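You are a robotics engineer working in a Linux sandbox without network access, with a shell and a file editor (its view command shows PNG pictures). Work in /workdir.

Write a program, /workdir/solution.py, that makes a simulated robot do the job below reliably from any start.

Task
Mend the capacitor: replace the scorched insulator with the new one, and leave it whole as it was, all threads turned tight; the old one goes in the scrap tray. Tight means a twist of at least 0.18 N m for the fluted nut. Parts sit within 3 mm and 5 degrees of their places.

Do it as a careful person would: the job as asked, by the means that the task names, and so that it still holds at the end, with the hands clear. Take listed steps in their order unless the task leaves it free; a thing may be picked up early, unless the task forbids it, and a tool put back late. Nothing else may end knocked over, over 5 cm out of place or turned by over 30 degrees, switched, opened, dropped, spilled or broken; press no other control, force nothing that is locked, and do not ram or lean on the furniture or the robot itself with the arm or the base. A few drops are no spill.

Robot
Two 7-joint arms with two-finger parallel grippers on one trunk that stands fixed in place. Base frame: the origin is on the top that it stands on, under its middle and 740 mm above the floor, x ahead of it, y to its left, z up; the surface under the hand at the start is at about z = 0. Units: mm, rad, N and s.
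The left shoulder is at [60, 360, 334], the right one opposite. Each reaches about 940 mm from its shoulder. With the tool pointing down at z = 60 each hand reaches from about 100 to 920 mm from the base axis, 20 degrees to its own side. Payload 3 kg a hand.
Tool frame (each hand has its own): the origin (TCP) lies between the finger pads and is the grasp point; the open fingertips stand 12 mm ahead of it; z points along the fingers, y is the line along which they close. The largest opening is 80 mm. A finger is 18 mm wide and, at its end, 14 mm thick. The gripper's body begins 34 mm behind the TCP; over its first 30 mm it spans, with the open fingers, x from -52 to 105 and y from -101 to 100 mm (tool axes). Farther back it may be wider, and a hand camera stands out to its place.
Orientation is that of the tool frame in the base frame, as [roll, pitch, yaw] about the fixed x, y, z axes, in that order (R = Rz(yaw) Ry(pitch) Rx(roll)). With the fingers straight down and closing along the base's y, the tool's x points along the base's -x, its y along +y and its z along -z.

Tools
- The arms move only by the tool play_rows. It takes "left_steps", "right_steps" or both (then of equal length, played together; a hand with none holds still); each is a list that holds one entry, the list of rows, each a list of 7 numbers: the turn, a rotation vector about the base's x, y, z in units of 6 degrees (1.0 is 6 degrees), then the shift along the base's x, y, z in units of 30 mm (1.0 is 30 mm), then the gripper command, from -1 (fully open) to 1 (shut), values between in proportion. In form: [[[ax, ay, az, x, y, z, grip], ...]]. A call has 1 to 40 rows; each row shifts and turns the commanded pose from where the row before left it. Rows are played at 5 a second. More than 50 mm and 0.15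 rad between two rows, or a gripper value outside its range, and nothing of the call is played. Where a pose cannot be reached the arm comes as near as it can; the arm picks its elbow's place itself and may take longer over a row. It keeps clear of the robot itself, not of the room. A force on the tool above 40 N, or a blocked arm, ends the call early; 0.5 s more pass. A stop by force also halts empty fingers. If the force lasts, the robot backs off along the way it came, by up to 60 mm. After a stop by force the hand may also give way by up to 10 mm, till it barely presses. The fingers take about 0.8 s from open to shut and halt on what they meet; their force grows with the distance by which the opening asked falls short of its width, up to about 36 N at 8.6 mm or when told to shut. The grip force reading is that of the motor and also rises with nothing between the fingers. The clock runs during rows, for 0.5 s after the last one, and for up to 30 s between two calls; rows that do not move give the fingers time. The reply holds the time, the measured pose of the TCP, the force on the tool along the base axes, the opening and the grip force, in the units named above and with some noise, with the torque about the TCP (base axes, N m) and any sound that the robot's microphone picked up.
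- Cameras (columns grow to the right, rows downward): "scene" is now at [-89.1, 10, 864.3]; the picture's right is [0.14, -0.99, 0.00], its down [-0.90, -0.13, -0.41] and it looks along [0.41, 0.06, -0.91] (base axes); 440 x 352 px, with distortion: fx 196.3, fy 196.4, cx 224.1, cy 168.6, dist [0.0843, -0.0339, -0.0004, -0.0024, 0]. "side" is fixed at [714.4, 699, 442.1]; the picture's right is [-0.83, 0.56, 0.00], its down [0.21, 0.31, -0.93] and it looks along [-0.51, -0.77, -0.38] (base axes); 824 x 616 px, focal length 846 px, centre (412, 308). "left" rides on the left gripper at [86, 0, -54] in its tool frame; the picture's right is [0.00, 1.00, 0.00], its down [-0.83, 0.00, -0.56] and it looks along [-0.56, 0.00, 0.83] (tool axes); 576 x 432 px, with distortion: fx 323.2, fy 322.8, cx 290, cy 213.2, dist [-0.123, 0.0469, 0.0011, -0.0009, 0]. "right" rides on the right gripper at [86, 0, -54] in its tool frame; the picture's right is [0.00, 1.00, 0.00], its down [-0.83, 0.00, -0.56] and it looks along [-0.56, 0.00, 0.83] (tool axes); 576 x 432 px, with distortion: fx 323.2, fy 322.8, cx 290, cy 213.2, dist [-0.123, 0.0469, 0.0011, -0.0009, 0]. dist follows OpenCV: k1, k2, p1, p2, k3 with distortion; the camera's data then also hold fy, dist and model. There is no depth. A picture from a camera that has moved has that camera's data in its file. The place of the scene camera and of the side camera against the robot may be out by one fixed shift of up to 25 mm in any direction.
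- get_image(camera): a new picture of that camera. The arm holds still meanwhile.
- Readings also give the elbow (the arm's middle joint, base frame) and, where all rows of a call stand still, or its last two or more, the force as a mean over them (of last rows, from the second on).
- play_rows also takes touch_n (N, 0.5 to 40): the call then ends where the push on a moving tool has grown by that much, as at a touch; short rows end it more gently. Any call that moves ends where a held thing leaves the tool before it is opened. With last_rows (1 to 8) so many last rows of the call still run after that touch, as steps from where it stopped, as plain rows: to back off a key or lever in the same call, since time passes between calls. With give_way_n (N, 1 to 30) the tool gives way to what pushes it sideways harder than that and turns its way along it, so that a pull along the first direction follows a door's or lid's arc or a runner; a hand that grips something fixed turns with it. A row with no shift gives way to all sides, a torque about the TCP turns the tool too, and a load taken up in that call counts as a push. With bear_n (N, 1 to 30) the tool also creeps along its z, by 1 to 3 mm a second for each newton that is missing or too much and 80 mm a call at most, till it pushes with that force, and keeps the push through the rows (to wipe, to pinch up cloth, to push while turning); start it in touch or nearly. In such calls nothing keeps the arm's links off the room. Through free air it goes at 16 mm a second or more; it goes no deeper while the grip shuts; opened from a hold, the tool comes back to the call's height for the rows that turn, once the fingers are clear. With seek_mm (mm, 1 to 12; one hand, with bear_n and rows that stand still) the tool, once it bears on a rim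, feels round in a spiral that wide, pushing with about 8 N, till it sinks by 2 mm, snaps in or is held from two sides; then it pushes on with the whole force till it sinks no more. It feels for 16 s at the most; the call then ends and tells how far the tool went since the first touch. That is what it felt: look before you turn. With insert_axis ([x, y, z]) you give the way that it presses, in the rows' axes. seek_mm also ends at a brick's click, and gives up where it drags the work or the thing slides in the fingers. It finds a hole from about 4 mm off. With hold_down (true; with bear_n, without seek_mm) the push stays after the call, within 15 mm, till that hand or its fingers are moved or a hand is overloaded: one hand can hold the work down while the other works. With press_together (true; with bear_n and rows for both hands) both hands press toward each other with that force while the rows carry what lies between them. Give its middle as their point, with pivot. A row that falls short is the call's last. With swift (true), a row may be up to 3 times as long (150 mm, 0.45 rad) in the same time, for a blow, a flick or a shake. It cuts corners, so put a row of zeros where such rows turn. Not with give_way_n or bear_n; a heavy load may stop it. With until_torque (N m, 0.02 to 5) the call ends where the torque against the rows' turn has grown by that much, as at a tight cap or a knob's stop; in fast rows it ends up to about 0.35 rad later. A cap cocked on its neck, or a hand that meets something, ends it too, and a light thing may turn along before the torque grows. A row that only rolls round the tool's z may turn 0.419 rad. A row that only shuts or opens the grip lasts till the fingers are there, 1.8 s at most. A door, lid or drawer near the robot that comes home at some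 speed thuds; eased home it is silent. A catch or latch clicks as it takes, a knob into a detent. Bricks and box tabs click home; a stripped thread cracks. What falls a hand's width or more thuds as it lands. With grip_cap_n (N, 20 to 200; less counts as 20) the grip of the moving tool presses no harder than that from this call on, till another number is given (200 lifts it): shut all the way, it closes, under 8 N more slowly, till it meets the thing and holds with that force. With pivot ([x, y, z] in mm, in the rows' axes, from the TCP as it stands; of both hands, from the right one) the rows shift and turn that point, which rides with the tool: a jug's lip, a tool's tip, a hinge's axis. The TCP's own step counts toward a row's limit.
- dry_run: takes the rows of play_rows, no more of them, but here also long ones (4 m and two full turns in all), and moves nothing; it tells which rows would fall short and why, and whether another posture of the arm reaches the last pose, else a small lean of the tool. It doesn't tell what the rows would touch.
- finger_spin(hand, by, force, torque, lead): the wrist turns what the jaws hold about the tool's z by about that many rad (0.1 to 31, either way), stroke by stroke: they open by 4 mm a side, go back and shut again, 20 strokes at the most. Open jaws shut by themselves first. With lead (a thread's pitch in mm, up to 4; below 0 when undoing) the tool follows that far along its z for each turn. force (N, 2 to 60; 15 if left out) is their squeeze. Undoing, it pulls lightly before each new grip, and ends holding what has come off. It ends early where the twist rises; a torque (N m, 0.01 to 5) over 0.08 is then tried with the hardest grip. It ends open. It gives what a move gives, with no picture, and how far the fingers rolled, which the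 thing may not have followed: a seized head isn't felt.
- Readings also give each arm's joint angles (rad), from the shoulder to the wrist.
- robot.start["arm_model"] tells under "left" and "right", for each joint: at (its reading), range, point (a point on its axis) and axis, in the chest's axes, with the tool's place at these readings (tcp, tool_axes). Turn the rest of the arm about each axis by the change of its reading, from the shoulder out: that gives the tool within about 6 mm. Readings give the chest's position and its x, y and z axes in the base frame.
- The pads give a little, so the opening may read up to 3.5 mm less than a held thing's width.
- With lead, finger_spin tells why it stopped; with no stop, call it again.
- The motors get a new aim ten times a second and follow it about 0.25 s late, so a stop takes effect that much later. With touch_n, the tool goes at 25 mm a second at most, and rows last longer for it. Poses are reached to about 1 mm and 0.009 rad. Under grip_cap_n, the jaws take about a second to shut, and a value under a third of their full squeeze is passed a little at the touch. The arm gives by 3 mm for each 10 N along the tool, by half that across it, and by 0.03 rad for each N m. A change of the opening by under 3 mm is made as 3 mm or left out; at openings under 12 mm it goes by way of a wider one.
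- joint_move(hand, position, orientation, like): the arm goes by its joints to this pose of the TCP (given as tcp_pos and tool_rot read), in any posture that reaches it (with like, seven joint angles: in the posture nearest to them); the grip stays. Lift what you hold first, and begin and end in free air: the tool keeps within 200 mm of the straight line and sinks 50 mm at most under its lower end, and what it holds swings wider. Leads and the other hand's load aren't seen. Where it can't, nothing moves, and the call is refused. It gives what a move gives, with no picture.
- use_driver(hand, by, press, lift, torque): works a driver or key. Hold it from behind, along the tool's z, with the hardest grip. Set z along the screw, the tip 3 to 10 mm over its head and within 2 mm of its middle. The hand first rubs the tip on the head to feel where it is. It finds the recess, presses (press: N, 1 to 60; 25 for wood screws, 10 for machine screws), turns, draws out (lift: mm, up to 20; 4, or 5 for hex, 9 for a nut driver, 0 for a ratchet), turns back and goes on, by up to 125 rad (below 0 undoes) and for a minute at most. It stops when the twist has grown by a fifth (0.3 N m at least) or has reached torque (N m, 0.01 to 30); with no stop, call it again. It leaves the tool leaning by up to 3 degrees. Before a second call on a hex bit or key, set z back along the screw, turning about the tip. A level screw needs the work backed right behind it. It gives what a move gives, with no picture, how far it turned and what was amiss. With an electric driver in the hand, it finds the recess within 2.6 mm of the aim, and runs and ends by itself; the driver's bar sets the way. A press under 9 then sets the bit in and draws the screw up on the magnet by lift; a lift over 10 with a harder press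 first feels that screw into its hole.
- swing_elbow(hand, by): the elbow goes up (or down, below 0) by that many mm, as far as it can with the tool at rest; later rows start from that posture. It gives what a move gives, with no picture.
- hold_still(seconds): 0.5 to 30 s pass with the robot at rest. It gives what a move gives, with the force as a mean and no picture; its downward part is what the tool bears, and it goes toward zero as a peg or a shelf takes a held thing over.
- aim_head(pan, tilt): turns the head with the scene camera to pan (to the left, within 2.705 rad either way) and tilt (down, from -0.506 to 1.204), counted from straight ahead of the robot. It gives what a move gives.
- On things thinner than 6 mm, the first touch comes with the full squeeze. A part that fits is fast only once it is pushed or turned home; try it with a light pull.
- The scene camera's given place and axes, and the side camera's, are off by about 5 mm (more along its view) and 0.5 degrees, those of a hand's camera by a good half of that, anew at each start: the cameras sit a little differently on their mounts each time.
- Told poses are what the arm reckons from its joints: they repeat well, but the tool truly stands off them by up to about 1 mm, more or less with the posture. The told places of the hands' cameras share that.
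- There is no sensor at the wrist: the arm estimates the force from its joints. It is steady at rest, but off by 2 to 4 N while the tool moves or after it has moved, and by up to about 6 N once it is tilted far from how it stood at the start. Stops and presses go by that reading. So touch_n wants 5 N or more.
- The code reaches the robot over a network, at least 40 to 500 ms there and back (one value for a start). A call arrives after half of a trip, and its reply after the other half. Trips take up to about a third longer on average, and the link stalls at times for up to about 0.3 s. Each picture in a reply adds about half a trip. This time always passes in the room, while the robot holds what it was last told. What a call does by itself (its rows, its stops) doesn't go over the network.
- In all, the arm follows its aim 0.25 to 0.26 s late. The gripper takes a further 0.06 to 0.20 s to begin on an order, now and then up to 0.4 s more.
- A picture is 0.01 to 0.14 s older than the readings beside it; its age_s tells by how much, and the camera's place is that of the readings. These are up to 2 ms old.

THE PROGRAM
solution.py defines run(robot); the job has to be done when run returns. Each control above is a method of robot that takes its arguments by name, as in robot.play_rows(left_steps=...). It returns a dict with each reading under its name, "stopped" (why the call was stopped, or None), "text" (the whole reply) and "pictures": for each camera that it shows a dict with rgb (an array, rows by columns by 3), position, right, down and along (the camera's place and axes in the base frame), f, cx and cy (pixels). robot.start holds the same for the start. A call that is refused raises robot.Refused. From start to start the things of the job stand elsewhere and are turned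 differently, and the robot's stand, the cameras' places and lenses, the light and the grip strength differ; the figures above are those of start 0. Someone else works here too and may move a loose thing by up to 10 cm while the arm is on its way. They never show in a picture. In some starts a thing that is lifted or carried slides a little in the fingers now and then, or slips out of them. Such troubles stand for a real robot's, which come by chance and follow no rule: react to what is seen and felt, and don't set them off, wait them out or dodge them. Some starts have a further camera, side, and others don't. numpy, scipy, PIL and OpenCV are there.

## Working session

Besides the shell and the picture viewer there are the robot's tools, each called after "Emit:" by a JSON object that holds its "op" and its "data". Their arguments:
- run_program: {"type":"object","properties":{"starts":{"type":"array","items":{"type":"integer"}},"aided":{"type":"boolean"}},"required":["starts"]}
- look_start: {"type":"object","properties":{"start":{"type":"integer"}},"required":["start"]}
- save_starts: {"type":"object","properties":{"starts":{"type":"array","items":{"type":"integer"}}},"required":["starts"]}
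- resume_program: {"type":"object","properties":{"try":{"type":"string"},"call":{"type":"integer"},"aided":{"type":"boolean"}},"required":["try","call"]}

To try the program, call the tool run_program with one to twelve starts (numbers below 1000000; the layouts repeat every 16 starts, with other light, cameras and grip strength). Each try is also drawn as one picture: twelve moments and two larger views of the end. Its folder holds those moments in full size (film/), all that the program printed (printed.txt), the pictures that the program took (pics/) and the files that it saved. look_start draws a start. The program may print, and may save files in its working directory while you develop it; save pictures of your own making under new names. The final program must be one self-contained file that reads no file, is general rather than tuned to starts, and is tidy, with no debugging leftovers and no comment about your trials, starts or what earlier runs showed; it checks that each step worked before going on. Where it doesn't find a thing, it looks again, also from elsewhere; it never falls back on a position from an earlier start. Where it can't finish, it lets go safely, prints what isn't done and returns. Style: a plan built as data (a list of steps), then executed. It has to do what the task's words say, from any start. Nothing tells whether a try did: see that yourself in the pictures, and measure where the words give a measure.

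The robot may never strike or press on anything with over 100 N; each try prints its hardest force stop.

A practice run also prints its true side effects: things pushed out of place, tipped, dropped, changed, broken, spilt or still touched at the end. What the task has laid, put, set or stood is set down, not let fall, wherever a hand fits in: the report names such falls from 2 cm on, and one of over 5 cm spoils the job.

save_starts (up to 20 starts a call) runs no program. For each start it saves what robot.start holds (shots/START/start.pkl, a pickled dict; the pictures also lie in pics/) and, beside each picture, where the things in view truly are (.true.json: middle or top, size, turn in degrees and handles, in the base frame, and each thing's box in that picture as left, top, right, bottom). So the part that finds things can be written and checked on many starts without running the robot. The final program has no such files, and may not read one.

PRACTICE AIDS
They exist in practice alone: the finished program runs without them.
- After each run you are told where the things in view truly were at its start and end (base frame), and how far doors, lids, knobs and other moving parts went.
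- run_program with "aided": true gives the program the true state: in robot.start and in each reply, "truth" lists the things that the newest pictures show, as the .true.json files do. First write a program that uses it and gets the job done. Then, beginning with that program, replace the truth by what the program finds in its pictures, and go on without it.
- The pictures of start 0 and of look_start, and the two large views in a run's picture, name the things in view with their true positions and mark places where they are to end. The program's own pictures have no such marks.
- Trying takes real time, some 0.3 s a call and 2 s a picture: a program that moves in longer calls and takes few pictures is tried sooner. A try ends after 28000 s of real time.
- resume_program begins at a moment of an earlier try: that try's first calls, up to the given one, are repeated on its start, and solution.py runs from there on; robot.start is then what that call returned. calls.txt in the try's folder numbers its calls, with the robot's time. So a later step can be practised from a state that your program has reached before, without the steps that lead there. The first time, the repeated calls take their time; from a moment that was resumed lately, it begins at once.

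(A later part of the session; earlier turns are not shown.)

```bash
cd /workdir; ls; wc -l src/*.py; cat build.py; cat src/b_arm.py
```

```text
build.py
dev
pics
runs
shots
solution.py
src
start0
  567 src/a_vision.py
  306 src/b_arm.py
  340 src/c_bench.py
  272 src/d_handling.py
  248 src/e_job.py
 1733 total
"""build.py [dev [NAME=value ...]]: joins src/*.py into solution.py; dev appends the logging harness."""
import sys,glob
s="\n\n".join(open(f).read() for f in sorted(glob.glob('/workdir/src/[a-z]_*.py')))
if sys.argv[1:2]==['dev']:
    s+="\n"+"\n".join(sys.argv[2:])+"\n"+"".join("_EXP_SRC=%r\n"%open(eval(a[5:])).read() for a in sys.argv[2:] if a.startswith("_EXP="))+open('/workdir/dev/harness.py').read()
open('/workdir/solution.py','w').write(s); compile(s,'solution.py','exec'); print(len(s.split('\n')),'lines')
# ---------------------------------------------------------------- the arms
# A place is a pose of the hand frame. Its yaw is not wrapped, as it stands for how far the wrist is wound.

class Setback(Exception):
    """Something went wrong that another go at the step may mend."""


@dataclass(eq=False)
class Thing:
    name: str
    kind: Kind
    seat: tuple = None         # x and z of its place on the chassis
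    mounted: bool = False
    lift: float = 0.0          # how far above its seat a mounted nut stands
    pose: np.ndarray = None    # where it was last seen or left
    lost: bool = False         # whether it fell from there and has not been seen since
    fell: bool = False         # whether it lies as it fell
    berth: np.ndarray = None   # the pose on the table that is kept free for it


PARKING_AZIMUTH, PARKING_RADIUS, PARKING_HEIGHT = 1.9, 520.0, 400.0   # of the left hand, about its own base
FLANGE = np.array([[0.0, 0.0, 207.0]])
# Balls that hold the hand (x, y, z, radius), and points under the forearm, from the flange with x away from the base.
BALLS = np.array([(0, 79, 85, 40), (0, -79, 85, 40), (-82, 0, 85, 40), (0, 0, 109, 72), (0, 0, 210, 61)], float)
FOREARM = np.array([(x, y, z) for x, z in ((50, -60), (0, -60), (-50, -57), (-100, -57), (-150, -57), (-220, -17),
                                           (-300, -7)) for y in (-55, 0, 55)], float)


def pillars_about(left_base):
    """Upright rods with round ends (x, y, bottom, top, radius) that hold the parked left arm and the mast."""
    shoulder = left_base + 80 * heading(PARKING_AZIMUTH - math.pi / 2)
    return np.array([(*left_base, 0, 146, 89), (*left_base, 0, 700, 68), (*shoulder, 330, 408, 59),
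                     (0, 0, 0, 6, 76), (-60, 0, 0, 900, 45)])


def paced(path, pace, turn_pace):
    """The path cut into equal rows of at most pace mm and turn_pace rad."""
    path = np.array(path)
    shifts, turns = np.linalg.norm(np.diff(path, axis=0).reshape(-1, 2, 3), axis=2).T
    done = np.concatenate([[0], np.cumsum(np.maximum(shifts / pace, turns / turn_pace) + 1e-6)])
    return [*np.column_stack([np.interp(ticks(0, done[-1], 1)[1:], done, column) for column in path.T])]


def hand_underside(opening):
    """Points on the underside of the empty hand."""
    fingers_at = [lattice((-9, 0, 9), (-opening / 2 - out, opening / 2 + out), [z])
                  for out, z in ((0, -12), (14, -12), (20, 16), (26, 24))]
    return np.vstack([lattice(ticks(-28, 28, 19), ticks(-101, 101, 17), [35]),
                      lattice(ticks(-105, 45, 19), (-28, 0, 28), [35]), *fingers_at])


def tip_depth(lean):
    """How far the fingertips reach below the TCP when the hand leans by so much."""
    return 12 * np.cos(lean) + 9 * np.abs(np.sin(lean))


class Arm:
    def __init__(self, robot, side):
        start, model = robot.start, robot.start["arm_model"][side]
        self.robot, self.side, self.reading = robot, side, start
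        self.shoulder = np.add(start["chest position"], model["point"][0])
        self.sense = model["axis"][0][2]
        self.wrist_range = model["range"][6]
        self.pillars = []
        self.mount = inverse(hand_frame(start, side)) @ camera_frame(start["pictures"][side])
        self.doubt = 8.0     # how far off the camera's mount may be
        self.opening = self.width
        self.load = None     # the thing in the fingers
        self.hold = None     # its pose in the hand frame
        self.take_bearings()

    # what the arm knows of itself

    @property
    def width(self):
        return self.reading[self.side + "_width"]

    @property
    def place(self):
        hand = hand_frame(self.reading, self.side)
        wrist = self.reading[self.side + "_joint angles"][6]
        return pose_from(hand, self.azimuth(hand[:3, 3]) - self.sense * wrist)

    def take_bearings(self):
        """Go on from the measured pose. The aim that the robot holds is the goal plus a small trim."""
        self.aim, self.goal, self.trim = self.place, self.place, np.zeros(6)

    def azimuth(self, points):
        return np.arctan2(points[..., 1] - self.shoulder[1], points[..., 0] - self.shoulder[0])

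    def flanges(self, places):
        """For each place the level pose at the flange whose x points away from the arm's base."""
        points = spread_out(places, FLANGE)[..., 0, :]
        return pose_at(*np.moveaxis(points, -1, 0), self.azimuth(points))

    def clearance(self, places, rise=0.0):
        """By how many mm the places, and all up to rise above them, are in range and clear of the robot itself."""
        if rise:
            return np.min([self.clearance(places + z * UP) for z in ticks(0, rise, 50)], 0)
        flanges, balls = self.flanges(places), spread_out(places, BALLS[:, :3])
        axis, outward = frame(places)[..., :3, 2], frame(flanges)[..., :3, 0]
        outward = outward - axis * (axis * outward).sum(-1, keepdims=True)
        wrist = flanges[..., :3] - 88 * outward / np.linalg.norm(outward, axis=-1, keepdims=True)
        stretch = np.linalg.norm(wrist - self.shoulder, axis=-1)
        winding = self.sense * (flanges[..., 3] - places[..., 3])
        gaps = [stretch - 209, 700 - stretch, 1000 * (winding - self.wrist_range[0] - 0.25),
                1000 * (self.wrist_range[1] - 0.25 - winding)]
        for pillar in self.pillars:
            beyond = balls[..., 2] - np.clip(balls[..., 2], *pillar[2:4])
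            gaps.append((np.hypot(distance(balls, pillar), beyond) - BALLS[:, 3] - pillar[4]).min(-1))
        return np.min(gaps, 0)

    def underside(self):
        """Points on the underside of the hand and of its load."""
        if not self.load:
            return hand_underside(max(self.opening, self.width))
        kind = self.load.kind
        bottom = lattice(*(ticks(-size / 2, size / 2, 15) for size in (kind.length, kind.width)), [0])
        return np.vstack([hand_underside(kind.grip.width), spread_out(self.hold, bottom)])

    def places_for(self, poses):
        """The places of the hand that put its load at these poses."""
        return compose(poses, relative(self.hold, np.zeros(6)))

    def load_pose(self):
        return compose(self.place, self.hold)

    def curve(self, start, end, bow=0.0, turn_from=0.0, turn_till=1.0):
        """A path that sweeps about the arm's own base, bowed outward by a share of its length."""
        polar = [[distance(place, self.shoulder), self.azimuth(place), place[2]] for place in (start, end)]
        t, (radius, azimuth, z) = np.linspace(0, 1, 60), np.linspace(*polar, 60).T
        radius = radius + bow * distance(start, end) * np.sin(math.pi * t)
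        angles = [np.interp(t, [turn_from, turn_till], ends) for ends in zip(start[3:], end[3:])]
        return pose_at(*self.shoulder[:2, None] + radius * heading(azimuth), z, *angles)

    def in_the_open(self, place):
        """The place, moved so far from the rest of the robot that the hand can turn there as it likes."""
        xy = place[:2]
        for *centre, radius in [(*self.shoulder[:2], 190), *self.pillars[:, [0, 1, 4]]] * 3:
            xy = centre + (xy - centre) * max(1, (radius + 130) / np.linalg.norm(xy - centre))
        return np.array([*xy, *place[2:]])

    def ways_to(self, goal):
        """Some paths to the goal, the plainest first; the last goes by way of the open."""
        ways = [self.curve(self.goal, goal, bow, *timing) for bow in (0, -0.15, 0.15, -0.35)
                for timing in ((0, 1), (0, 0.5), (0.5, 1))]
        out, back = self.in_the_open(self.goal), self.in_the_open(goal)
        detour = [self.in_the_open(place) for place in self.curve(out, back)[1:-1:2]]
        return np.array([*ways, [*np.linspace(self.goal, out, 15), *detour, *np.linspace(back, goal, 16)]])

    # moving

    def rows(self, aims):
        rows, grip = [], float(np.clip(1 - self.opening / 40, -1, 1))
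        frames = frame(np.array([self.aim, *aims]))
        for old, new in zip(frames, frames[1:]):
            turn = Rotation.from_matrix(new[:3, :3] @ old[:3, :3].T).as_rotvec(degrees=True)
            rows.append([*map(float, turn / 6), *map(float, (new - old)[:3, 3] / 30), grip])
        return {self.side + "_steps": [rows]}

    def rows_in_reach(self, places):
        """How many of the places, taken in turn, the robot expects to reach."""
        short = re.search(r"fall short: row (\d+)", self.robot.dry_run(**self.rows(places))["text"])
        return int(short.group(1)) - 1 if short else len(places)

    def play(self, places, **options):
        """Play a row for each place. Returns whether a touch ended the rows."""
        for first in range(0, len(places), 40):
            goals = np.array(places[first:first + 40])
            self.reading = self.robot.play_rows(**self.rows(goals + self.trim), **options)
            self.aim, self.goal = goals[-1] + self.trim, goals[-1]
            stopped, text = self.reading["stopped"], self.reading["text"]
            touched = bool(stopped) and "as much as was asked" in text
            short = "out of reach" in text and mismatch(self.place, self.goal) > 4
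            if touched:
                self.aim[2] = self.goal[2] = self.place[2]
                self.trim[2] = 0.0
            elif stopped or "out of reach" in text:
                self.take_bearings()
            self.check_load()
            if touched:
                return True
            if stopped or short:
                raise Setback(f"the {self.side} arm was stopped: {stopped or 'out of reach'}")
        return False

    def check_load(self):
        if self.load and (abs(self.width - self.load.kind.grip.width) > 5 or "left the tool" in self.reading["text"]):
            thing = self.forget_load()
            thing.lost = thing.fell = True
            self.set_jaws(max(thing.kind.grip.width, self.width) + 12)
            raise Setback(f"the {thing.name} slipped out of the fingers")

    def follow(self, *path, pace=28.0):
        """Follow a path through free air, and come to rest. Where the arm falls short, it backs off a little."""
        rows, self.trim = paced([self.goal, *path], pace, 0.14), np.zeros(6)
        try:
            self.play(rows + [path[-1]] * 2)
        except Setback:
            if "out of reach" in self.reading["text"]:
                reached = mismatch(np.array(rows), self.goal).argmin()
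                self.play(paced([self.goal, *rows[max(reached - 2, 0):reached + 1][::-1]], pace, 0.14))
            raise
        if mismatch(self.place, self.goal) > 6:
            self.take_bearings()
            raise Setback(f"the {self.side} arm fell short of its goal")

    def settle(self, place, within=0.5):
        """Go to a place nearby, and trim away what the arm misses it by."""
        if np.abs(place - self.goal).max() > 0.001:
            self.play(paced([self.goal, place], 5.0, 0.05))
        for _ in range(2):
            miss = (place - self.place) * [0.8, 0.8, 0.8, 0.5, 0, 0]
            if np.linalg.norm(miss * [1, 1, 0.7, 50, 0, 0]) < within:
                break
            self.trim = np.clip(self.trim + miss, -pose_at(3, 3, 3, 0.01), pose_at(3, 3, 3, 0.01))
            self.play([place])

    def feel(self, z, pace=5.0, force=8.0):
        """Go straight up or down to z. Returns whether the hand met something on the way."""
        return self.play(paced([self.goal, at_height(self.goal, z)], pace, 1), touch_n=force)

    def touch_down(self, z, early=7.0):
        """Go down till the hand bears on something, which is expected at z. Returns how far above z it stopped."""
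        if self.goal[2] > z + early + 2:
            self.feel(z + early)
        for _ in range(4):
            before = self.place[2]
            if not self.feel(z - 9, pace=1.5, force=7) or self.place[2] < z + 1.2 or self.place[2] > before - 0.7:
                break
        return self.place[2] - z

    def seek(self):
        """Bear on a rim and feel round till the load sinks in."""
        self.reading = self.robot.play_rows(**self.rows([self.aim] * 3), bear_n=8, seek_mm=5)
        self.take_bearings()
        self.check_load()

    def roll(self, yaw, rise=0.0):
        """Roll about the fingers' axis to the yaw, rising a little as a thread would have it."""
        start = self.goal * LEVEL
        self.play([start, *paced([start, start + rise * UP + (yaw - start[3]) * TURN], 5.0, 0.4)])

    def spin(self, angle, torque):
        """Let the wrist screw a nut on by the angle. Returns how far it rolled, if the twist rose to the torque."""
        axis = self.goal[:2]
        self.reading = self.robot.finger_spin(hand=self.side, by=float(angle), force=30, torque=torque, lead=PITCH)
        self.take_bearings()
        self.opening, self.goal[:2] = self.width, axis
        rolled = re.search(r"fingers rolled: (-?[\d.]+)", self.reading["text"])
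        return abs(float(rolled.group(1))) if rolled and "rose to the torque" in self.reading["text"] else None

    def set_jaws(self, opening):
        self.opening = min(opening, 80.0)
        self.reading = self.robot.play_rows(**self.rows([self.aim]))
        if self.reading["stopped"]:
            self.take_bearings()

    def straighten(self):
        """Bring the elbow back into the plane of shoulder and hand, if it has wandered off. Needs free air."""
        joints = self.reading[self.side + "_joint angles"]
        if abs(joints[2]) < 0.45:
            return
        azimuth = self.flanges(self.goal)[3]
        like = [self.sense * azimuth, joints[1], 0, joints[3], 0, joints[5], self.sense * (azimuth - self.goal[3])]
        try:
            self.reading = self.robot.joint_move(
                hand=self.side, position=self.goal[:3].tolist(), like=[float(angle) for angle in like],
                orientation=pose_from(frame(self.goal) @ FLIP)[:2:-1].tolist())
        except self.robot.Refused:
            return
        self.aim, self.trim = self.goal.copy(), np.zeros(6)
        if self.reading["stopped"]:
            self.take_bearings()
        self.check_load()

    # holding and seeing

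    def shut_on(self, thing):
        for _ in range(2):
            self.set_jaws(0.0)
            if abs(self.width - thing.kind.grip.width) < 3:
                return
        self.set_jaws(max(thing.kind.grip.opening, self.width + 8))
        raise Setback(f"the jaws did not shut on the {thing.name}")

    def take_up(self, thing):
        """Note that the shut jaws now bear the thing; they have drawn it into their middle and square to them."""
        place, pose = self.place, thing.pose
        if not thing.kind.period:
            pose = compose(pose, (place[3] - pose[3]) * TURN)
        self.load, self.hold = thing, relative(place, pose) * [1, 0, 1, 1, 1, 0]
        self.hold[3] = wrap(math.pi * round(self.hold[3] / math.pi) if thing.kind.grip.play else self.hold[3])
        thing.mounted = thing.fell = False

    def forget_load(self):
        thing, thing.pose = self.load, self.load_pose() * LEVEL
        self.load = None
        return thing

    def let_go(self, gap=14.0):
        self.set_jaws(self.forget_load().kind.grip.width + gap)

    def look(self):
        picture = self.robot.get_image(camera=self.side)["pictures"][self.side]
        return View(picture, hand_frame(self.reading, self.side), self.mount, [(np.eye(4), fingers(self.width))])
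```

```bash
cd /workdir; cat src/c_bench.py
```

```text
# ---------------------------------------------------------------- the bench

XS, YS = np.arange(-40.0, 800, 4), np.arange(-560.0, 640, 4)
CELLS = lattice(XS, YS).reshape(len(XS), len(YS), 2)
OUTLOOKS = ((400, 60, -0.6), (480, -40, 0.1), (330, -60, 1.5), (250, 220, 1.9))   # spot on the table, hand's yaw
UNKNOWN_HEIGHT = 30   # how high anything may stand that the program doesn't know of


def cell_values(values, points):
    i, j = (np.clip(np.rint((points[..., k] - t[0]) / 4).astype(int), 0, len(t) - 1) for k, t in enumerate((XS, YS)))
    return values[i, j]


def seen_from(pose, xy):
    """Points of the table in the frame of the pose."""
    return (xy[..., :2] - pose[:2]) @ frame(pose * TURN)[:2, :2]


def gap_to(thing, xy):
    """How far these points of the table lie outside the thing's footprint; below 0 inside it."""
    return (np.abs(seen_from(thing.pose, xy)) - np.array([thing.kind.length, thing.kind.width]) / 2).max(-1)


def relief(pose, kind, solids, margin):
    """A map of how high the solids of a thing at this pose stand, each widened by the margin."""
    heights = np.full(CELLS.shape[:2], -np.inf)
    near = np.abs(CELLS - pose[:2]).max(-1) < 0.6 * kind.length + 2 * margin + 30
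    local = seen_from(pose, CELLS[near])
    tops = np.max([solid.heights(local, margin) for solid in bodies(solids)], 0)
    heights[near] = pose[2] + tops + local @ frame(pose)[2, :2]
    return heights


def footprint(kind, margin=0.0):
    return lattice(*(ticks(-size / 2 - margin, size / 2 + margin, 12) for size in (kind.length, kind.width)))


def wound_ways(pose, step):
    """The pose, turned about its own z by all whole steps that the wrist could follow."""
    turns = step * np.arange(-math.ceil(8 / step), math.ceil(8 / step) + 1)
    return compose(pose + (wrap(pose[3]) - pose[3]) * TURN, pose_at(yaw=turns))


class Bench:
    """What is where, how to see it, and how to get about among it. The right arm does all the work."""

    def __init__(self, robot):
        self.robot = robot
        self.arm, self.idle_arm = Arm(robot, "right"), Arm(robot, "left")
        self.arm.pillars = pillars_about(self.idle_arm.shoulder[:2])
        self.leaflet = Thing("leaflet", LEAFLET)
        self.capacitor = Thing("capacitor", CHASSIS)
        self.tray = Thing("scrap tray", TRAY)
        self.things = {thing.name: thing for thing in (
            self.leaflet, self.capacitor, self.tray,
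            Thing("new insulator", NEW_INSULATOR, seat=(0, 48)),
            Thing("scorched insulator", OLD_INSULATOR, seat=(0, 48), mounted=True),
            Thing("terminal plate", TERMINAL_PLATE, seat=(0, 53), mounted=True),
            Thing("clamp bridge", BRIDGE, seat=(0, 59), mounted=True),
            Thing("first nut", NUT, seat=(STUDS[0], 69), mounted=True),
            Thing("second nut", NUT, seat=(STUDS[1], 69), mounted=True))}
        self.bare = None   # a map of the bare table
        self.twist = 0.0   # turns the hand a little for each new go, so that it sees things from elsewhere

    # what is where

    def mounted(self):
        return [thing for thing in self.things.values() if thing.mounted]

    def standing(self):
        """The things that are known to lie about by themselves."""
        return [thing for thing in self.things.values()
                if thing.pose is not None and not thing.mounted and thing is not self.arm.load]

    def seat_of(self, part, chassis=None):
        return compose(self.capacitor.pose if chassis is None else chassis, pose_at(part.seat[0], 0, part.seat[1]))

    def pose_of(self, thing):
        return self.seat_of(thing) + thing.lift * UP if thing.mounted else thing.pose

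    def shape(self, thing):
        solids = list(thing.kind.solids)
        for part in self.mounted() if thing is self.capacitor else ():
            z = part.seat[1] + part.lift
            solids += [replace(solid, x=solid.x + part.seat[0], bottom=solid.bottom + z, top=solid.top + z)
                       for solid in bodies(part.kind.solids)]
        return solids

    def levels(self, thing, xy, reach):
        """The heights at which the thing could lie within reach of xy."""
        levels = [REST_HEIGHT, 0.0] if thing.kind is NEW_INSULATOR else [0.0]
        for other, level in ((self.tray, TRAY_FLOOR), (self.capacitor, BASE_TOP)):
            if thing.seat and thing.pose is not None and other.pose is not None and gap_to(other, xy) < reach:
                levels.append(level)
        return levels

    def resting_pose(self, thing):
        """The thing's pose at the height of what it lies on, if that is known."""
        pose = self.pose_of(thing)
        level = min(self.levels(thing, pose, 0), key=lambda z: abs(z - pose[2]))
        near_enough = 2.5 if thing.fell else 6 + 2 * self.arm.doubt
        return at_height(pose, level) if abs(level - pose[2]) < near_enough else pose

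    def heights(self, margin, without=()):
        """A map of how high the things stand, each widened by the margin."""
        heights = np.full(CELLS.shape[:2], -np.inf)
        for thing in self.standing():
            if thing not in without:
                heights = np.maximum(heights, relief(thing.pose, thing.kind, self.shape(thing), margin))
        return heights

    def floor(self, places, points, margin, without=(), ground=-6.0):
        """For each place the height under which these points of the hand, or the forearm, would meet something."""
        points = np.concatenate([spread_out(places, points), spread_out(self.arm.flanges(places), FOREARM)], -2)
        heights = np.maximum(self.heights(margin, without), ground)
        return places[..., 2] + (cell_values(heights, points) - points[..., 2]).max(-1)

    def safe_level(self, places):
        """For each place the height at which the hand and its load pass well over everything."""
        return self.floor(places, self.arm.underside(), 15, ground=UNKNOWN_HEIGHT) + 15

    def awkwardness(self, places, points, without=(), rise=100.0):
        """A cost for how near the hand comes to the robot and to things at these places; infinite where it can't go."""
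        clearance = self.arm.clearance(places, rise)
        costs = np.where(clearance > 3, 1.5 * np.maximum(25 - clearance, 0), np.inf)
        for margin, cost in ((3, np.inf), (8, 60), (16, 20)):
            able = np.flatnonzero(np.isfinite(costs))
            costs[able[self.floor(places[able], points, margin, without) > places[able, 2] + 1.5]] += cost
        return costs

    # getting about

    def route(self, goal, *then):
        """A path over everything to above the goal that the arm can follow, and on to the places then; or None."""
        arm, ways = self.arm, self.arm.ways_to(goal)
        levels, apart = self.safe_level(ways), distance(ways[:, :, None], ways[:, None])
        ways[..., 2] = np.maximum(ways[..., 2], (levels[:, None] - np.maximum(apart - 100, 0)).max(-1))
        end = at_height(goal, max(goal[2], levels[0, -1]))
        ways = np.array([[(arm.goal + way[0]) / 2, *way, end] for way in ways])
        costs = ways[..., 2].mean(1) + 2 * np.arange(len(ways)) + np.maximum(8 - arm.clearance(ways), 0).sum(1)
        for way in ways[[*costs.argsort()[:3], -1]]:
            trial = [way[0], *way[1:-2:2], *way[-2:], *then]
            if arm.rows_in_reach(trial) == len(trial):
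                return way[1:]
        return None

    def rise(self, z):
        """Go straight up to z, feeling the way out from among things."""
        arm = self.arm
        clear = min(z, self.floor(arm.goal, arm.underside(), 3, ground=17) + 3)
        if clear > arm.goal[2] + 1 and arm.feel(clear, force=12) and arm.feel(clear, pace=2, force=12):
            raise Setback("the hand was held back on its way up")
        if z > arm.goal[2] + 1:
            arm.follow(at_height(arm.goal, z), pace=20)

    def come_clear(self):
        self.rise(self.safe_level(self.arm.goal))

    def travel(self, goal):
        """Go over everything to the goal, or as near above it as things allow."""
        arm, path = self.arm, self.route(goal)
        if path is None:
            raise Setback("the hand has no way past the rest of the robot")
        self.rise(path[0, 2])
        arm.follow(*path)
        if arm.goal[2] > self.floor(arm.goal, arm.underside(), 30, ground=0) + 35:
            arm.straighten()

    def choose(self, places, costs, purpose):
        """The cheapest of the places that the arm can get to."""
        costs = costs + 4 * np.abs(places[:, 3] - self.arm.goal[3])
        for _ in range(6):
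            if not np.isfinite(costs).any():
                break
            best = places[costs.argmin()]
            if self.route(best + 30 * UP, best) is not None:
                return best
            costs[mismatch(places, best) < 22] = np.inf
        raise Setback(f"the hand has no way to {purpose}")

    # seeing

    def look_at(self, spot, z, yaw, ahead=25.0, aside=0.0):
        """Take a picture with the spot about that far ahead of the hand and to either side of it."""
        arm = self.arm
        x, y, yaws = lattice(ahead + np.arange(-30, 121, 15), np.arange(-165, 166, 15),
                             yaw + np.arange(-40, 41) * math.pi / 16).T
        places = compose(pose_at(*spot[:2], z, yaws), pose_at(-x, -y))
        costs = (np.abs(x - ahead) + 1.5 * np.abs(np.abs(y) - aside) + 70 * np.abs(wrap(yaws - yaw))
                 + 0.05 * distance(places, arm.goal) + np.where(arm.clearance(places) > 12, 0, np.inf))
        places, costs = places[costs.argsort()[:4000]], np.sort(costs)[:4000]
        self.travel(self.choose(places, costs + 3 * np.maximum(self.safe_level(places) - z, 0), "look from"))
        return arm.look()

    def hidden_by(self, view, things):
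        """The view with these things in the way."""
        return view.screened_by([(inverse(view.hand) @ frame(self.pose_of(thing)), bodies(self.shape(thing)))
                                 for thing in things])

    def seen_past(self, view, thing):
        """The view with all that may hide the thing: fingers, load, leaflet and capacitor."""
        if self.arm.load:
            view = view.screened_by([(frame(self.arm.hold), bodies(self.arm.load.kind.solids))])
        return self.hidden_by(view, [other for other in (self.leaflet, self.capacitor)
                                     if other is not thing and other in self.standing()])

    def believable(self, thing, pose):
        """Whether the thing would lie on something at this pose, and not where something else is."""
        for other in [self.leaflet] if thing.fell else [self.leaflet, self.capacitor]:
            if other is not thing and other.pose is not None and gap_to(other, pose) < 8 and thing is not self.leaflet:
                return False
        twins = [self.pose_of(other) for other in self.standing() + self.mounted()
                 if other is not thing and other.kind.solids == thing.kind.solids and self.capacitor.pose is not None]
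        borne = np.abs(np.subtract(self.levels(thing, pose, 0), pose[2])).min() < 6 + 2 * self.arm.doubt
        return (borne or thing.fell) and all(np.linalg.norm(pose[:3] - twin[:3]) > 12 for twin in twins)

    def candidates(self, thing, views, reach):
        """Fits (support, pose) of the thing in the views: where it was, else round about there."""
        last, kind, solids, spread = thing.pose, thing.kind, self.shape(thing), leeway(thing.kind, self.arm.doubt)
        starts = []
        if last is not None and not thing.lost:
            support, pose = fit(views, solids, on_table, last, spread)
            if support > kind.sure + 0.1:
                yield support, pose
            starts = [last + pose_at(*shift) for shift in kind.grain * lattice((-1, 0, 1), (-1, 0, 1))]
        middle = last * LEVEL if last is not None and reach < 300 else pose_at(350, 50, 0, -math.pi / 2)
        for level in self.levels(thing, middle, reach):
            starts += likely_poses(views, kind, at_height(middle, level), reach, partial(self.believable, thing))
        yield from best_fits(views, solids, on_table, starts, spread)

    def recognise(self, thing, views, reach=130.0):
        """Look for the thing in the views, within reach of where it was last. Returns whether it was found."""
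        kind, last, views = thing.kind, thing.pose, [self.seen_past(view, thing) for view in views]
        for support, pose in self.candidates(thing, views, reach):
            as_known = last is not None and not thing.lost and distance(pose, last) < 15
            if (support > kind.sure * (0.6 if len(views) == len(OUTLOOKS) else 1.0)
                    and self.believable(thing, pose) and (as_known or has_hue(views, kind, pose))):
                if last is not None and kind.period:
                    pose = compose(pose, kind.period * round((last[3] - pose[3]) / kind.period) * TURN)
                thing.pose, thing.lost = pose, False
                if thing is self.capacitor and self.arm.doubt < 2:
                    self.pinpoint_studs(views)
                return True
        return False

    def pinpoint_studs(self, views):
        """Refine the capacitor's pose from its chassis alone, as the parts have some play on the studs."""
        views = [self.hidden_by(view, self.mounted()) for view in views]
        support, pose = fit(views, CHASSIS.solids, on_table, self.capacitor.pose, pose_at(1, 1, 0.5, 0.01), (3, 2, 2))
        if support > 0.45:
            self.capacitor.pose = pose

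    def survey(self, *things):
        """Look over the whole table, each time from a little elsewhere, for the things and for bare table."""
        outlooks = sorted(OUTLOOKS, key=lambda outlook: outlook[2], reverse=bool(self.arm.goal[3] > 0.8))
        views = [self.look_at((x, y), 400, yaw + self.twist, ahead=110) for x, y, yaw in outlooks]
        missing = [thing.name for thing in things if not self.recognise(thing, views, reach=420)]
        if missing:
            raise Setback("not found: " + ", ".join(missing))
        beside = [spread_out(thing.pose, thing.kind.border[:, :2] + 30 * thing.kind.border[:, 2:4])
                  for thing in self.standing() if thing is not self.leaflet]
        borne = np.vstack([spread_out(thing.pose, footprint(thing.kind, 40)) for thing in self.standing()]
                          + [self.idle_arm.shoulder[:2] + 60, self.arm.shoulder[:2] - 60])
        amid = ((CELLS > borne.min(0)) & (CELLS < borne.max(0))).all(-1)
        self.bare = amid & bare_table([self.seen_past(view, None) for view in views], XS, YS, np.vstack(beside))

    def hunt(self, thing):
        """Look for a thing that isn't where it was: from higher up, from other sides, then all over."""
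        aside, yaw = 120.0 if self.arm.load else 0.0, self.arm.goal[3] + self.twist
        for turn in (0.0, 2.1, -2.1):
            if self.recognise(thing, [self.look_at(thing.pose, 260, yaw + turn, ahead=50, aside=aside)], reach=200):
                return
        self.survey(thing)

    def track_down(self, part):
        """Find a part that has fallen: back on the studs, or anywhere else."""
        yaw = self.arm.goal[3] + self.twist
        views = [self.look_at(part.pose, 220, yaw + turn, ahead=45) for turn in (0.0, 2.1, -2.1)]
        if distance(part.pose, self.capacitor.pose) < 150 and self.recognise(self.capacitor, views):
            seat, past = self.seat_of(part), [self.seen_past(view, part) for view in views]
            starts = [seat + lift * UP for lift in ((0, 4, 8, 12) if part.kind is NUT else (0,))]
            support, pose = best_fits(past, part.kind.solids, on_table, starts, pose_at(1, 1, 2, 0.01))[0]
            if support > part.kind.sure and distance(pose, seat) < 3 and has_hue(past, part.kind, pose):
                part.mounted, part.lost, part.lift = True, False, max(pose[2] - seat[2], 0.0) * (part.kind is NUT)
                return
        if not self.recognise(part, views, reach=170):
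            self.survey(part)

    def sight(self, thing, view):
        """Update the thing's pose from the view. Returns whether it was about where it was thought to be."""
        before = thing.pose
        if not self.recognise(thing, [view]):
            self.hunt(thing)
            return False
        return mismatch(at_height(thing.pose, before[2]), before) < 22

    def calibrate(self, thing):
        """Find how the hand's camera truly sits, from pictures of one thing from all sides."""
        arm, views, poses, first_yaw = self.arm, [], [], self.arm.goal[3] + self.twist
        for z, turn in ((260, 0.0), (180, 1.5), (150, 3.0), (180, -1.5), (140, 0.0)):
            view = self.look_at(thing.pose, z, first_yaw + turn, ahead=35)
            if self.sight(thing, view):
                views.append(self.seen_past(view, thing))
                poses.append(thing.pose)
            elif poses and distance(thing.pose, poses[-1]) > 25:
                views, poses = [], []
        if len(views) < 4:
            raise Setback(f"too few good pictures of the {thing.name} to calibrate the camera")
        equations = [np.hstack([-np.eye(3)[:, :2], view.hand[:3, :3]]) for view in views] + [0.05 * np.eye(5)[2:]]
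        sides = [-pose[:3] for pose in poses] + [np.zeros(3)]
        x, y, *shift = np.linalg.lstsq(np.vstack(equations), np.concatenate(sides), rcond=None)[0]
        support, found = fit(views, self.shape(thing),
                             lambda p, view: inverse(view.hand @ frame(p[6:]) @ arm.mount) @ frame(p[:6]),
                             np.append(pose_at(x, y, 0, poses[-1][3]), pose_at(*shift)),
                             np.append(pose_at(3, 3, 0, 0.03), pose_at(3, 3, 3, 0.006, 0.006, 0.006)), (6, 4, 3, 2, 2))
        if support < 0.65:
            raise Setback("the pictures for the camera's calibration do not agree")
        arm.mount, arm.doubt, thing.pose = frame(found[6:]) @ arm.mount, 1.0, found[:6]

    def check_hold(self, view):
        """Measure how the load sits in the fingers. Returns whether the picture shows that clearly."""
        arm, kind = self.arm, self.arm.load.kind
        spread = pose_at(3, 0.7, 2, 0.02, 0.04) if kind.period else pose_at(0.1, 0.7, 3, 0, 0.01)
        support, hold = fit([view], kind.solids, in_hand, arm.hold, spread)
        if support < 0.7:
            slides = (lattice(ticks(-18, 18, 3), (-6, -3, 0, 3), (-0.2, -0.1, -0.05, 0, 0.05, 0.1, 0.2)) if kind.period
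                      else lattice(ticks(-4, 4, 2), ticks(-8, 4, 2), [0]))
            starts = [arm.hold + pose_at(x, 0, z, 0, pitch) for x, z, pitch in slides]
            support, hold = max((support, hold), best_fits([view], kind.solids, in_hand, starts, spread)[0],
                                key=lambda found: found[0])
        if support > kind.sure:
            arm.hold = hold
        return support > kind.sure

    def in_place(self, part, view):
        """Whether the view shows the part on its seat."""
        seat = self.seat_of(part)
        view = self.hidden_by(view, [other for other in self.mounted() if other.seat[1] > part.seat[1]])
        support, pose = fit([view], part.kind.solids, on_table, seat, pose_at(1, 1, 0, 0.01))
        return support > 0.4 and mismatch(pose, seat) < 3.2
```

```bash
cd /workdir; cat src/d_handling.py
```

```text
# ---------------------------------------------------------------- handling

LEANS = (0.0, -0.2, 0.25, 0.5)   # how the hand may lean about the line along which its jaws close


class Handling(Bench):
    """Picking parts up, setting them down and turning nuts."""

    # picking up

    def grasps(self, thing):
        """The places at which the hand could take the thing, and how awkward each is."""
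        grip, pose = thing.kind.grip, self.resting_pose(thing)
        free = thing.seat and not thing.mounted
        slide, lean = lattice(ticks(-grip.play, grip.play, 5), LEANS if free else [0]).T
        height = grip.height - grip.spare * (pose[2] > BASE_TOP and not thing.fell) + tip_depth(lean) - tip_depth(0)
        ways = wound_ways(pose, math.pi if grip.play else 0.05)
        places = compose(ways[:, None], pose_at(slide, 0, height, 0, lean)).reshape(-1, 6)
        costs = np.tile(3 * np.abs(slide) + 60 * (lean != 0) + 200 * np.abs(lean), len(ways))
        own = (thing, self.capacitor) if thing.mounted else (thing,)
        return places, costs + self.awkwardness(places, hand_underside(grip.opening), own)

    def home_in(self, thing, grasp):
        """Come down over the grasp, correcting it from pictures. Returns it, or None if the thing has moved."""
        arm, offset = self.arm, relative(self.resting_pose(thing), grasp)
        self.come_clear()
        arm.set_jaws(thing.kind.grip.opening)
        self.travel(grasp + 95 * UP)
        for above in (95, 40):
            if arm.goal[2] > grasp[2] + above + 1:
                arm.follow(at_height(grasp, arm.goal[2]))
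                if arm.feel(grasp[2] + above) and arm.feel(grasp[2] + above, pace=2):
                    raise Setback(f"the hand met something above the {thing.name}")
            if not self.sight(self.capacitor if thing.mounted else thing, arm.look()):
                return None
            grasp = compose(self.resting_pose(thing), offset)
        return grasp

    def approach(self, thing, grasps=None):
        """Bring the open fingers round the thing."""
        arm, grasps = self.arm, grasps or self.grasps
        for _ in range(5):
            if not np.isfinite(grasps(thing)[1]).any():
                self.hunt(self.capacitor if thing.mounted else thing)
            grasp = self.home_in(thing, self.choose(*grasps(thing), f"grip the {thing.name}"))
            if grasp is not None:
                arm.settle(grasp + 40 * UP)
                arm.feel(grasp[2] + 6)
                for _ in range(2):
                    if not arm.feel(grasp[2], pace=2) or arm.goal[2] < grasp[2] + 2:
                        return
                raise Setback(f"the fingers met something on their way round the {thing.name}")
        raise Setback(f"the {thing.name} was not where the pictures had shown it")

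    def pick(self, part):
        self.approach(part)
        self.arm.shut_on(part)
        self.lift_off(part)

    def lift_off(self, part):
        """Lift the gripped part clear of the studs or of what it lay on."""
        arm, was_mounted, low = self.arm, part.mounted, self.arm.goal[2]
        part.pose = self.resting_pose(part)
        arm.take_up(part)
        clear = low + (self.capacitor.pose[2] + STUD_TOP + 10 - part.pose[2] if was_mounted else 25)
        if arm.feel(clear, pace=4, force=12):
            arm.feel(arm.goal[2] - 3, pace=2)
            if arm.feel(clear, pace=2, force=14):
                arm.feel(low, pace=2)
                arm.let_go()
                part.mounted = was_mounted
                raise Setback(f"the {part.name} would not come away")
        part.lift = 0.0

    def sits_well(self):
        """Whether the load is held level and by its middle."""
        clear = self.check_hold(self.arm.look())
        x, _, z, _, pitch, _ = self.arm.hold
        return clear and abs(x) < (18 if self.arm.load.kind.period else 4) and abs(pitch) < 0.07 and -19.5 < z < -3

    def fetch(self, part):
        """Get the part into the hand, level and by its middle, if need be by way of the table."""
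        for _ in range(4):
            if not self.arm.load:
                self.pick(part)
            if self.sits_well():
                return
            self.lay_aside(part)
        raise Setback(f"the {part.name} would not sit well in the fingers")

    # setting down

    def berths(self, part):
        """The poses on bare table at which the hand can lay and take the part, and how awkward each is."""
        def jaws(kind):
            return Box(22, kind.grip.opening + 28, 0, 1)

        kind, free = part.kind, self.bare & np.isinf(self.heights(6, [part]))
        for other in self.things.values():
            if other is not part and other.berth is not None:
                free &= np.isinf(relief(other.berth, other.kind, [*other.kind.solids, jaws(other.kind)], 4))
        room = cv2.distanceTransform(free.astype(np.uint8), cv2.DIST_L2, 5) * 4
        x, y = CELLS[::3, ::3][room[::3, ::3] > kind.width / 2 + 6].T
        yaws = self.arm.azimuth(pose_at(x, y)) + np.arange(-4, 12)[:, None] * math.pi / 8
        poses = pose_at(x, y, 0, yaws).reshape(-1, 6)
        needed = np.vstack([footprint(kind), lattice((-11, 11), np.array([-0.5, 0.5]) * jaws(kind).width)])
        elbow_room = cell_values(room, spread_out(poses, needed)).min(-1)
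        poses, elbow_room = poses[elbow_room > 5], elbow_room[elbow_room > 5]
        clearance = self.arm.clearance(poses + kind.grip.height * UP, rise=110)
        costs = (0.15 * distance(poses, self.capacitor.pose) + 3 * np.abs(poses[:, 3] - self.capacitor.pose[3])
                 + 2 * np.maximum(24 - elbow_room, 0) + 0.6 * np.maximum(80 - clearance, 0)
                 + 0.6 * np.maximum(150 - gap_to(self.leaflet, poses), 0))
        poses, costs = poses[costs.argsort()[:1500]], np.sort(costs)[:1500]
        return poses, costs + self.awkwardness(poses + kind.grip.height * UP, hand_underside(kind.grip.opening), [part])

    def set_down(self, place, gap=14.0):
        """Lower the load at the place till it touches, and let go. Returns False if it met something else."""
        arm, part, level = self.arm, self.arm.load, compose(place, self.arm.hold)[2]
        self.travel(place + 30 * UP)
        if not -6 < arm.touch_down(max(place[2], level + tip_depth(place[4]))) < 5:
            return False
        arm.let_go(gap)
        part.pose[2] = level
        self.rise(arm.goal[2] + 40)
        return True

    def lay_aside(self, part):
        """Set the held part down on bare table, where the hand can take it again."""
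        arm = self.arm
        for _ in range(4):
            poses, costs = self.berths(part)
            places = arm.places_for(poses + math.pi * round(arm.hold[3] / math.pi) * TURN)
            place = self.choose(places, costs + self.awkwardness(places, arm.underside()), f"lay the {part.name} aside")
            if self.set_down(place):
                part.berth = part.pose
                return
            self.bare &= distance(CELLS, place) > part.kind.length / 2 + 30
        raise Setback(f"the {part.name} met something wherever it was to be laid")

    def sight_past_load(self, thing):
        """Look at the thing from beside it, so that the load doesn't hide it."""
        arm = self.arm
        for _ in range(4):
            ways = arm.places_for(wound_ways(thing.pose, math.pi))
            yaw = ways[(np.abs(ways[:, 3] - arm.goal[3]) + 10 * (arm.clearance(ways) < 3)).argmin(), 3]
            if self.sight(thing, self.look_at(thing.pose, 150, yaw, aside=105)):
                return
        raise Setback(f"the {thing.name} was not where the pictures had shown it")

    def lower_onto_studs(self, part):
        """Thread the held part onto the studs and lower it as far as it goes. Returns its height over its seat."""
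        arm, is_nut = self.arm, part.kind is NUT
        self.sight_past_load(self.capacitor)
        seats = wound_ways(self.seat_of(part), 0.05 if is_nut else math.pi)
        places = arm.places_for(seats)
        costs = 12 * np.abs(wrap(seats[:, 3] - self.capacitor.pose[3])) * (not is_nut)
        costs += self.awkwardness(places, arm.underside(), [self.capacitor], rise=60)
        turn = compose(self.choose(places, costs, f"put the {part.name} on"), arm.hold)[3] - self.capacitor.pose[3]

        def over_seat(height):
            return arm.places_for(self.seat_of(part) + height * UP + turn * TURN)

        studs = STUD_TOP - part.seat[1]
        self.travel(over_seat(studs + 15))
        view = arm.look()
        if not self.check_hold(view):
            raise Setback(f"the {part.name} has shifted in the fingers")
        if is_nut and not self.sight(self.capacitor, view):
            raise Setback("the capacitor has moved")
        arm.settle(over_seat(studs + 7))
        if arm.feel(over_seat(studs - 8)[2], pace=1.5, force=6.5):
            arm.seek()
        if arm.place[2] > over_seat(studs - 5)[2]:
            raise Setback(f"the {part.name} did not find the studs")
        height = THREAD_LENGTH + 1 if is_nut else 0.0
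        return height + arm.touch_down(over_seat(height)[2])

    # nuts

    def sweeps(self, nut, chassis=None, margin=0.0):
        """The unbroken runs of places through which the hand can roll on the nut."""
        places = wound_ways(self.seat_of(nut, chassis) + NUT.grip.height * UP, 0.05)
        able = self.arm.clearance(places, rise=10) > margin
        able &= self.floor(places, hand_underside(NUT.grip.opening), 10, [self.capacitor]) < places[:, 2]
        return [places[first:last] for first, last in np.flatnonzero(np.diff([0, *able, 0])).reshape(-1, 2)]

    def turning_grasps(self, nut):
        """Like the grasps, but the more awkward the less the hand can roll from there."""
        places, costs = self.grasps(nut)
        span = np.zeros(len(places))
        for run in self.sweeps(nut):
            span[(places[:, 3] > run[0, 3] - 0.01) & (places[:, 3] < run[-1, 3] + 0.01)] = np.ptp(run[:, 3])
        return places, costs + 100 / (span + 0.1)

    def stroke_range(self, nut):
        """With the fingers round the nut: the least and the most yaw that the hand can roll to."""
        arm, ends = self.arm, []
        run = min(self.sweeps(nut), key=lambda run: np.abs(run[:, 3] - arm.goal[3]).min(), default=[arm.goal])
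        for end in (run[0][3], run[-1][3]):
            way = np.linspace(arm.goal, pose_at(*arm.goal[:3], end), 38)
            ends.append(way[max(arm.rows_in_reach(way) - 1, 0), 3])
        low, high = ends[0] + 0.1, ends[1] - 0.1
        if high - low < 0.4:
            raise Setback(f"the hand has no room to turn the {nut.name}")
        return low, min(high, low + 4.4)

    def measure_lift(self, nut):
        """With the open fingers round the nut: see how far above its seat it stands."""
        view, capacitor = self.arm.look(), self.capacitor
        support, pose = fit([view], self.shape(capacitor), on_table, capacitor.pose, pose_at(2, 2, 0.5, 0.02))
        if support < 0.35 or distance(pose, capacitor.pose) > 5:
            raise Setback("the capacitor has moved")
        capacitor.pose = pose
        self.pinpoint_studs([view])
        seat = self.seat_of(nut)
        view = view.screened_by([(inverse(view.hand) @ frame(seat), [Peg(2.9, 0, STUD_TOP - nut.seat[1])])])
        starts = [seat + lift * UP for lift in (nut.lift, 0, 2, 4, 6, 8)]
        support, pose = best_fits([view], NUT.solids, on_table, starts, pose_at(0.05, 0.05, 2))[0]
        if support < 0.35:
            raise Setback(f"the {nut.name} is not to be seen between the fingers")
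        nut.lift = float(np.clip(pose[2] - seat[2], 0, THREAD_LENGTH + 1))

    def reach_round(self, nut, yaw):
        """Roll the open fingers about the nut to the yaw, and centre them on it."""
        self.arm.roll(yaw)
        self.arm.settle(pose_at(*self.pose_of(nut)[:3], yaw) + NUT.grip.height * UP, within=0.8)

    def stroke(self, nut, start, end, press=0.0):
        """Grip the nut at the yaw start and turn it to end, following its thread."""
        arm = self.arm
        self.reach_round(nut, start)
        arm.shut_on(nut)
        lift = float(np.clip(nut.lift + (end - start) * PITCH / (2 * math.pi), 0, THREAD_LENGTH + 0.5))
        if press:
            arm.play([arm.goal - press * UP])
        arm.roll(end, np.clip(lift - nut.lift, -0.2 * abs(end - start), 0.2 * abs(end - start)))
        nut.lift = lift

    def unscrew(self, nut):
        """Turn the nut off its stud and lift it away."""
        arm = self.arm
        self.approach(nut, self.turning_grasps)
        low, high = self.stroke_range(nut)
        self.measure_lift(nut)
        unseen = 0.0
        for _ in range(math.ceil(20 * math.pi / (high - low))):
            self.stroke(nut, low, high)
            if nut.lift > THREAD_LENGTH - 1:
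                place, z = arm.goal, arm.place[2]
                if not arm.feel(place[2] + 6, pace=1, force=6.5) and arm.place[2] > z + 4:
                    nut.lift += arm.place[2] - z
                    return self.lift_off(nut)
                arm.play(paced([arm.goal, place], 2, 1))
            arm.set_jaws(NUT.grip.opening - 2)
            unseen += high - low
            if unseen > 8:
                unseen = 0.0
                self.measure_lift(nut)
        raise Setback(f"the {nut.name} did not come off its stud")

    def run_down(self, nut, low, high):
        """With the fingers round the nut: turn it down its thread till it is nearly home."""
        for _ in range(12):
            self.measure_lift(nut)
            if nut.lift < 0.8:
                return
            turn = min((nut.lift - 0.4) / PITCH * 2 * math.pi, 2 * 4.4)
            strokes = math.ceil(turn / (high - low) - 0.01)
            for _ in range(strokes):
                self.stroke(nut, high, high - turn / strokes, press=1.0 if nut.lift > THREAD_LENGTH - 1.5 else 0.0)
                self.arm.set_jaws(NUT.grip.opening - 2)
        raise Setback(f"the {nut.name} did not run down its thread")
```

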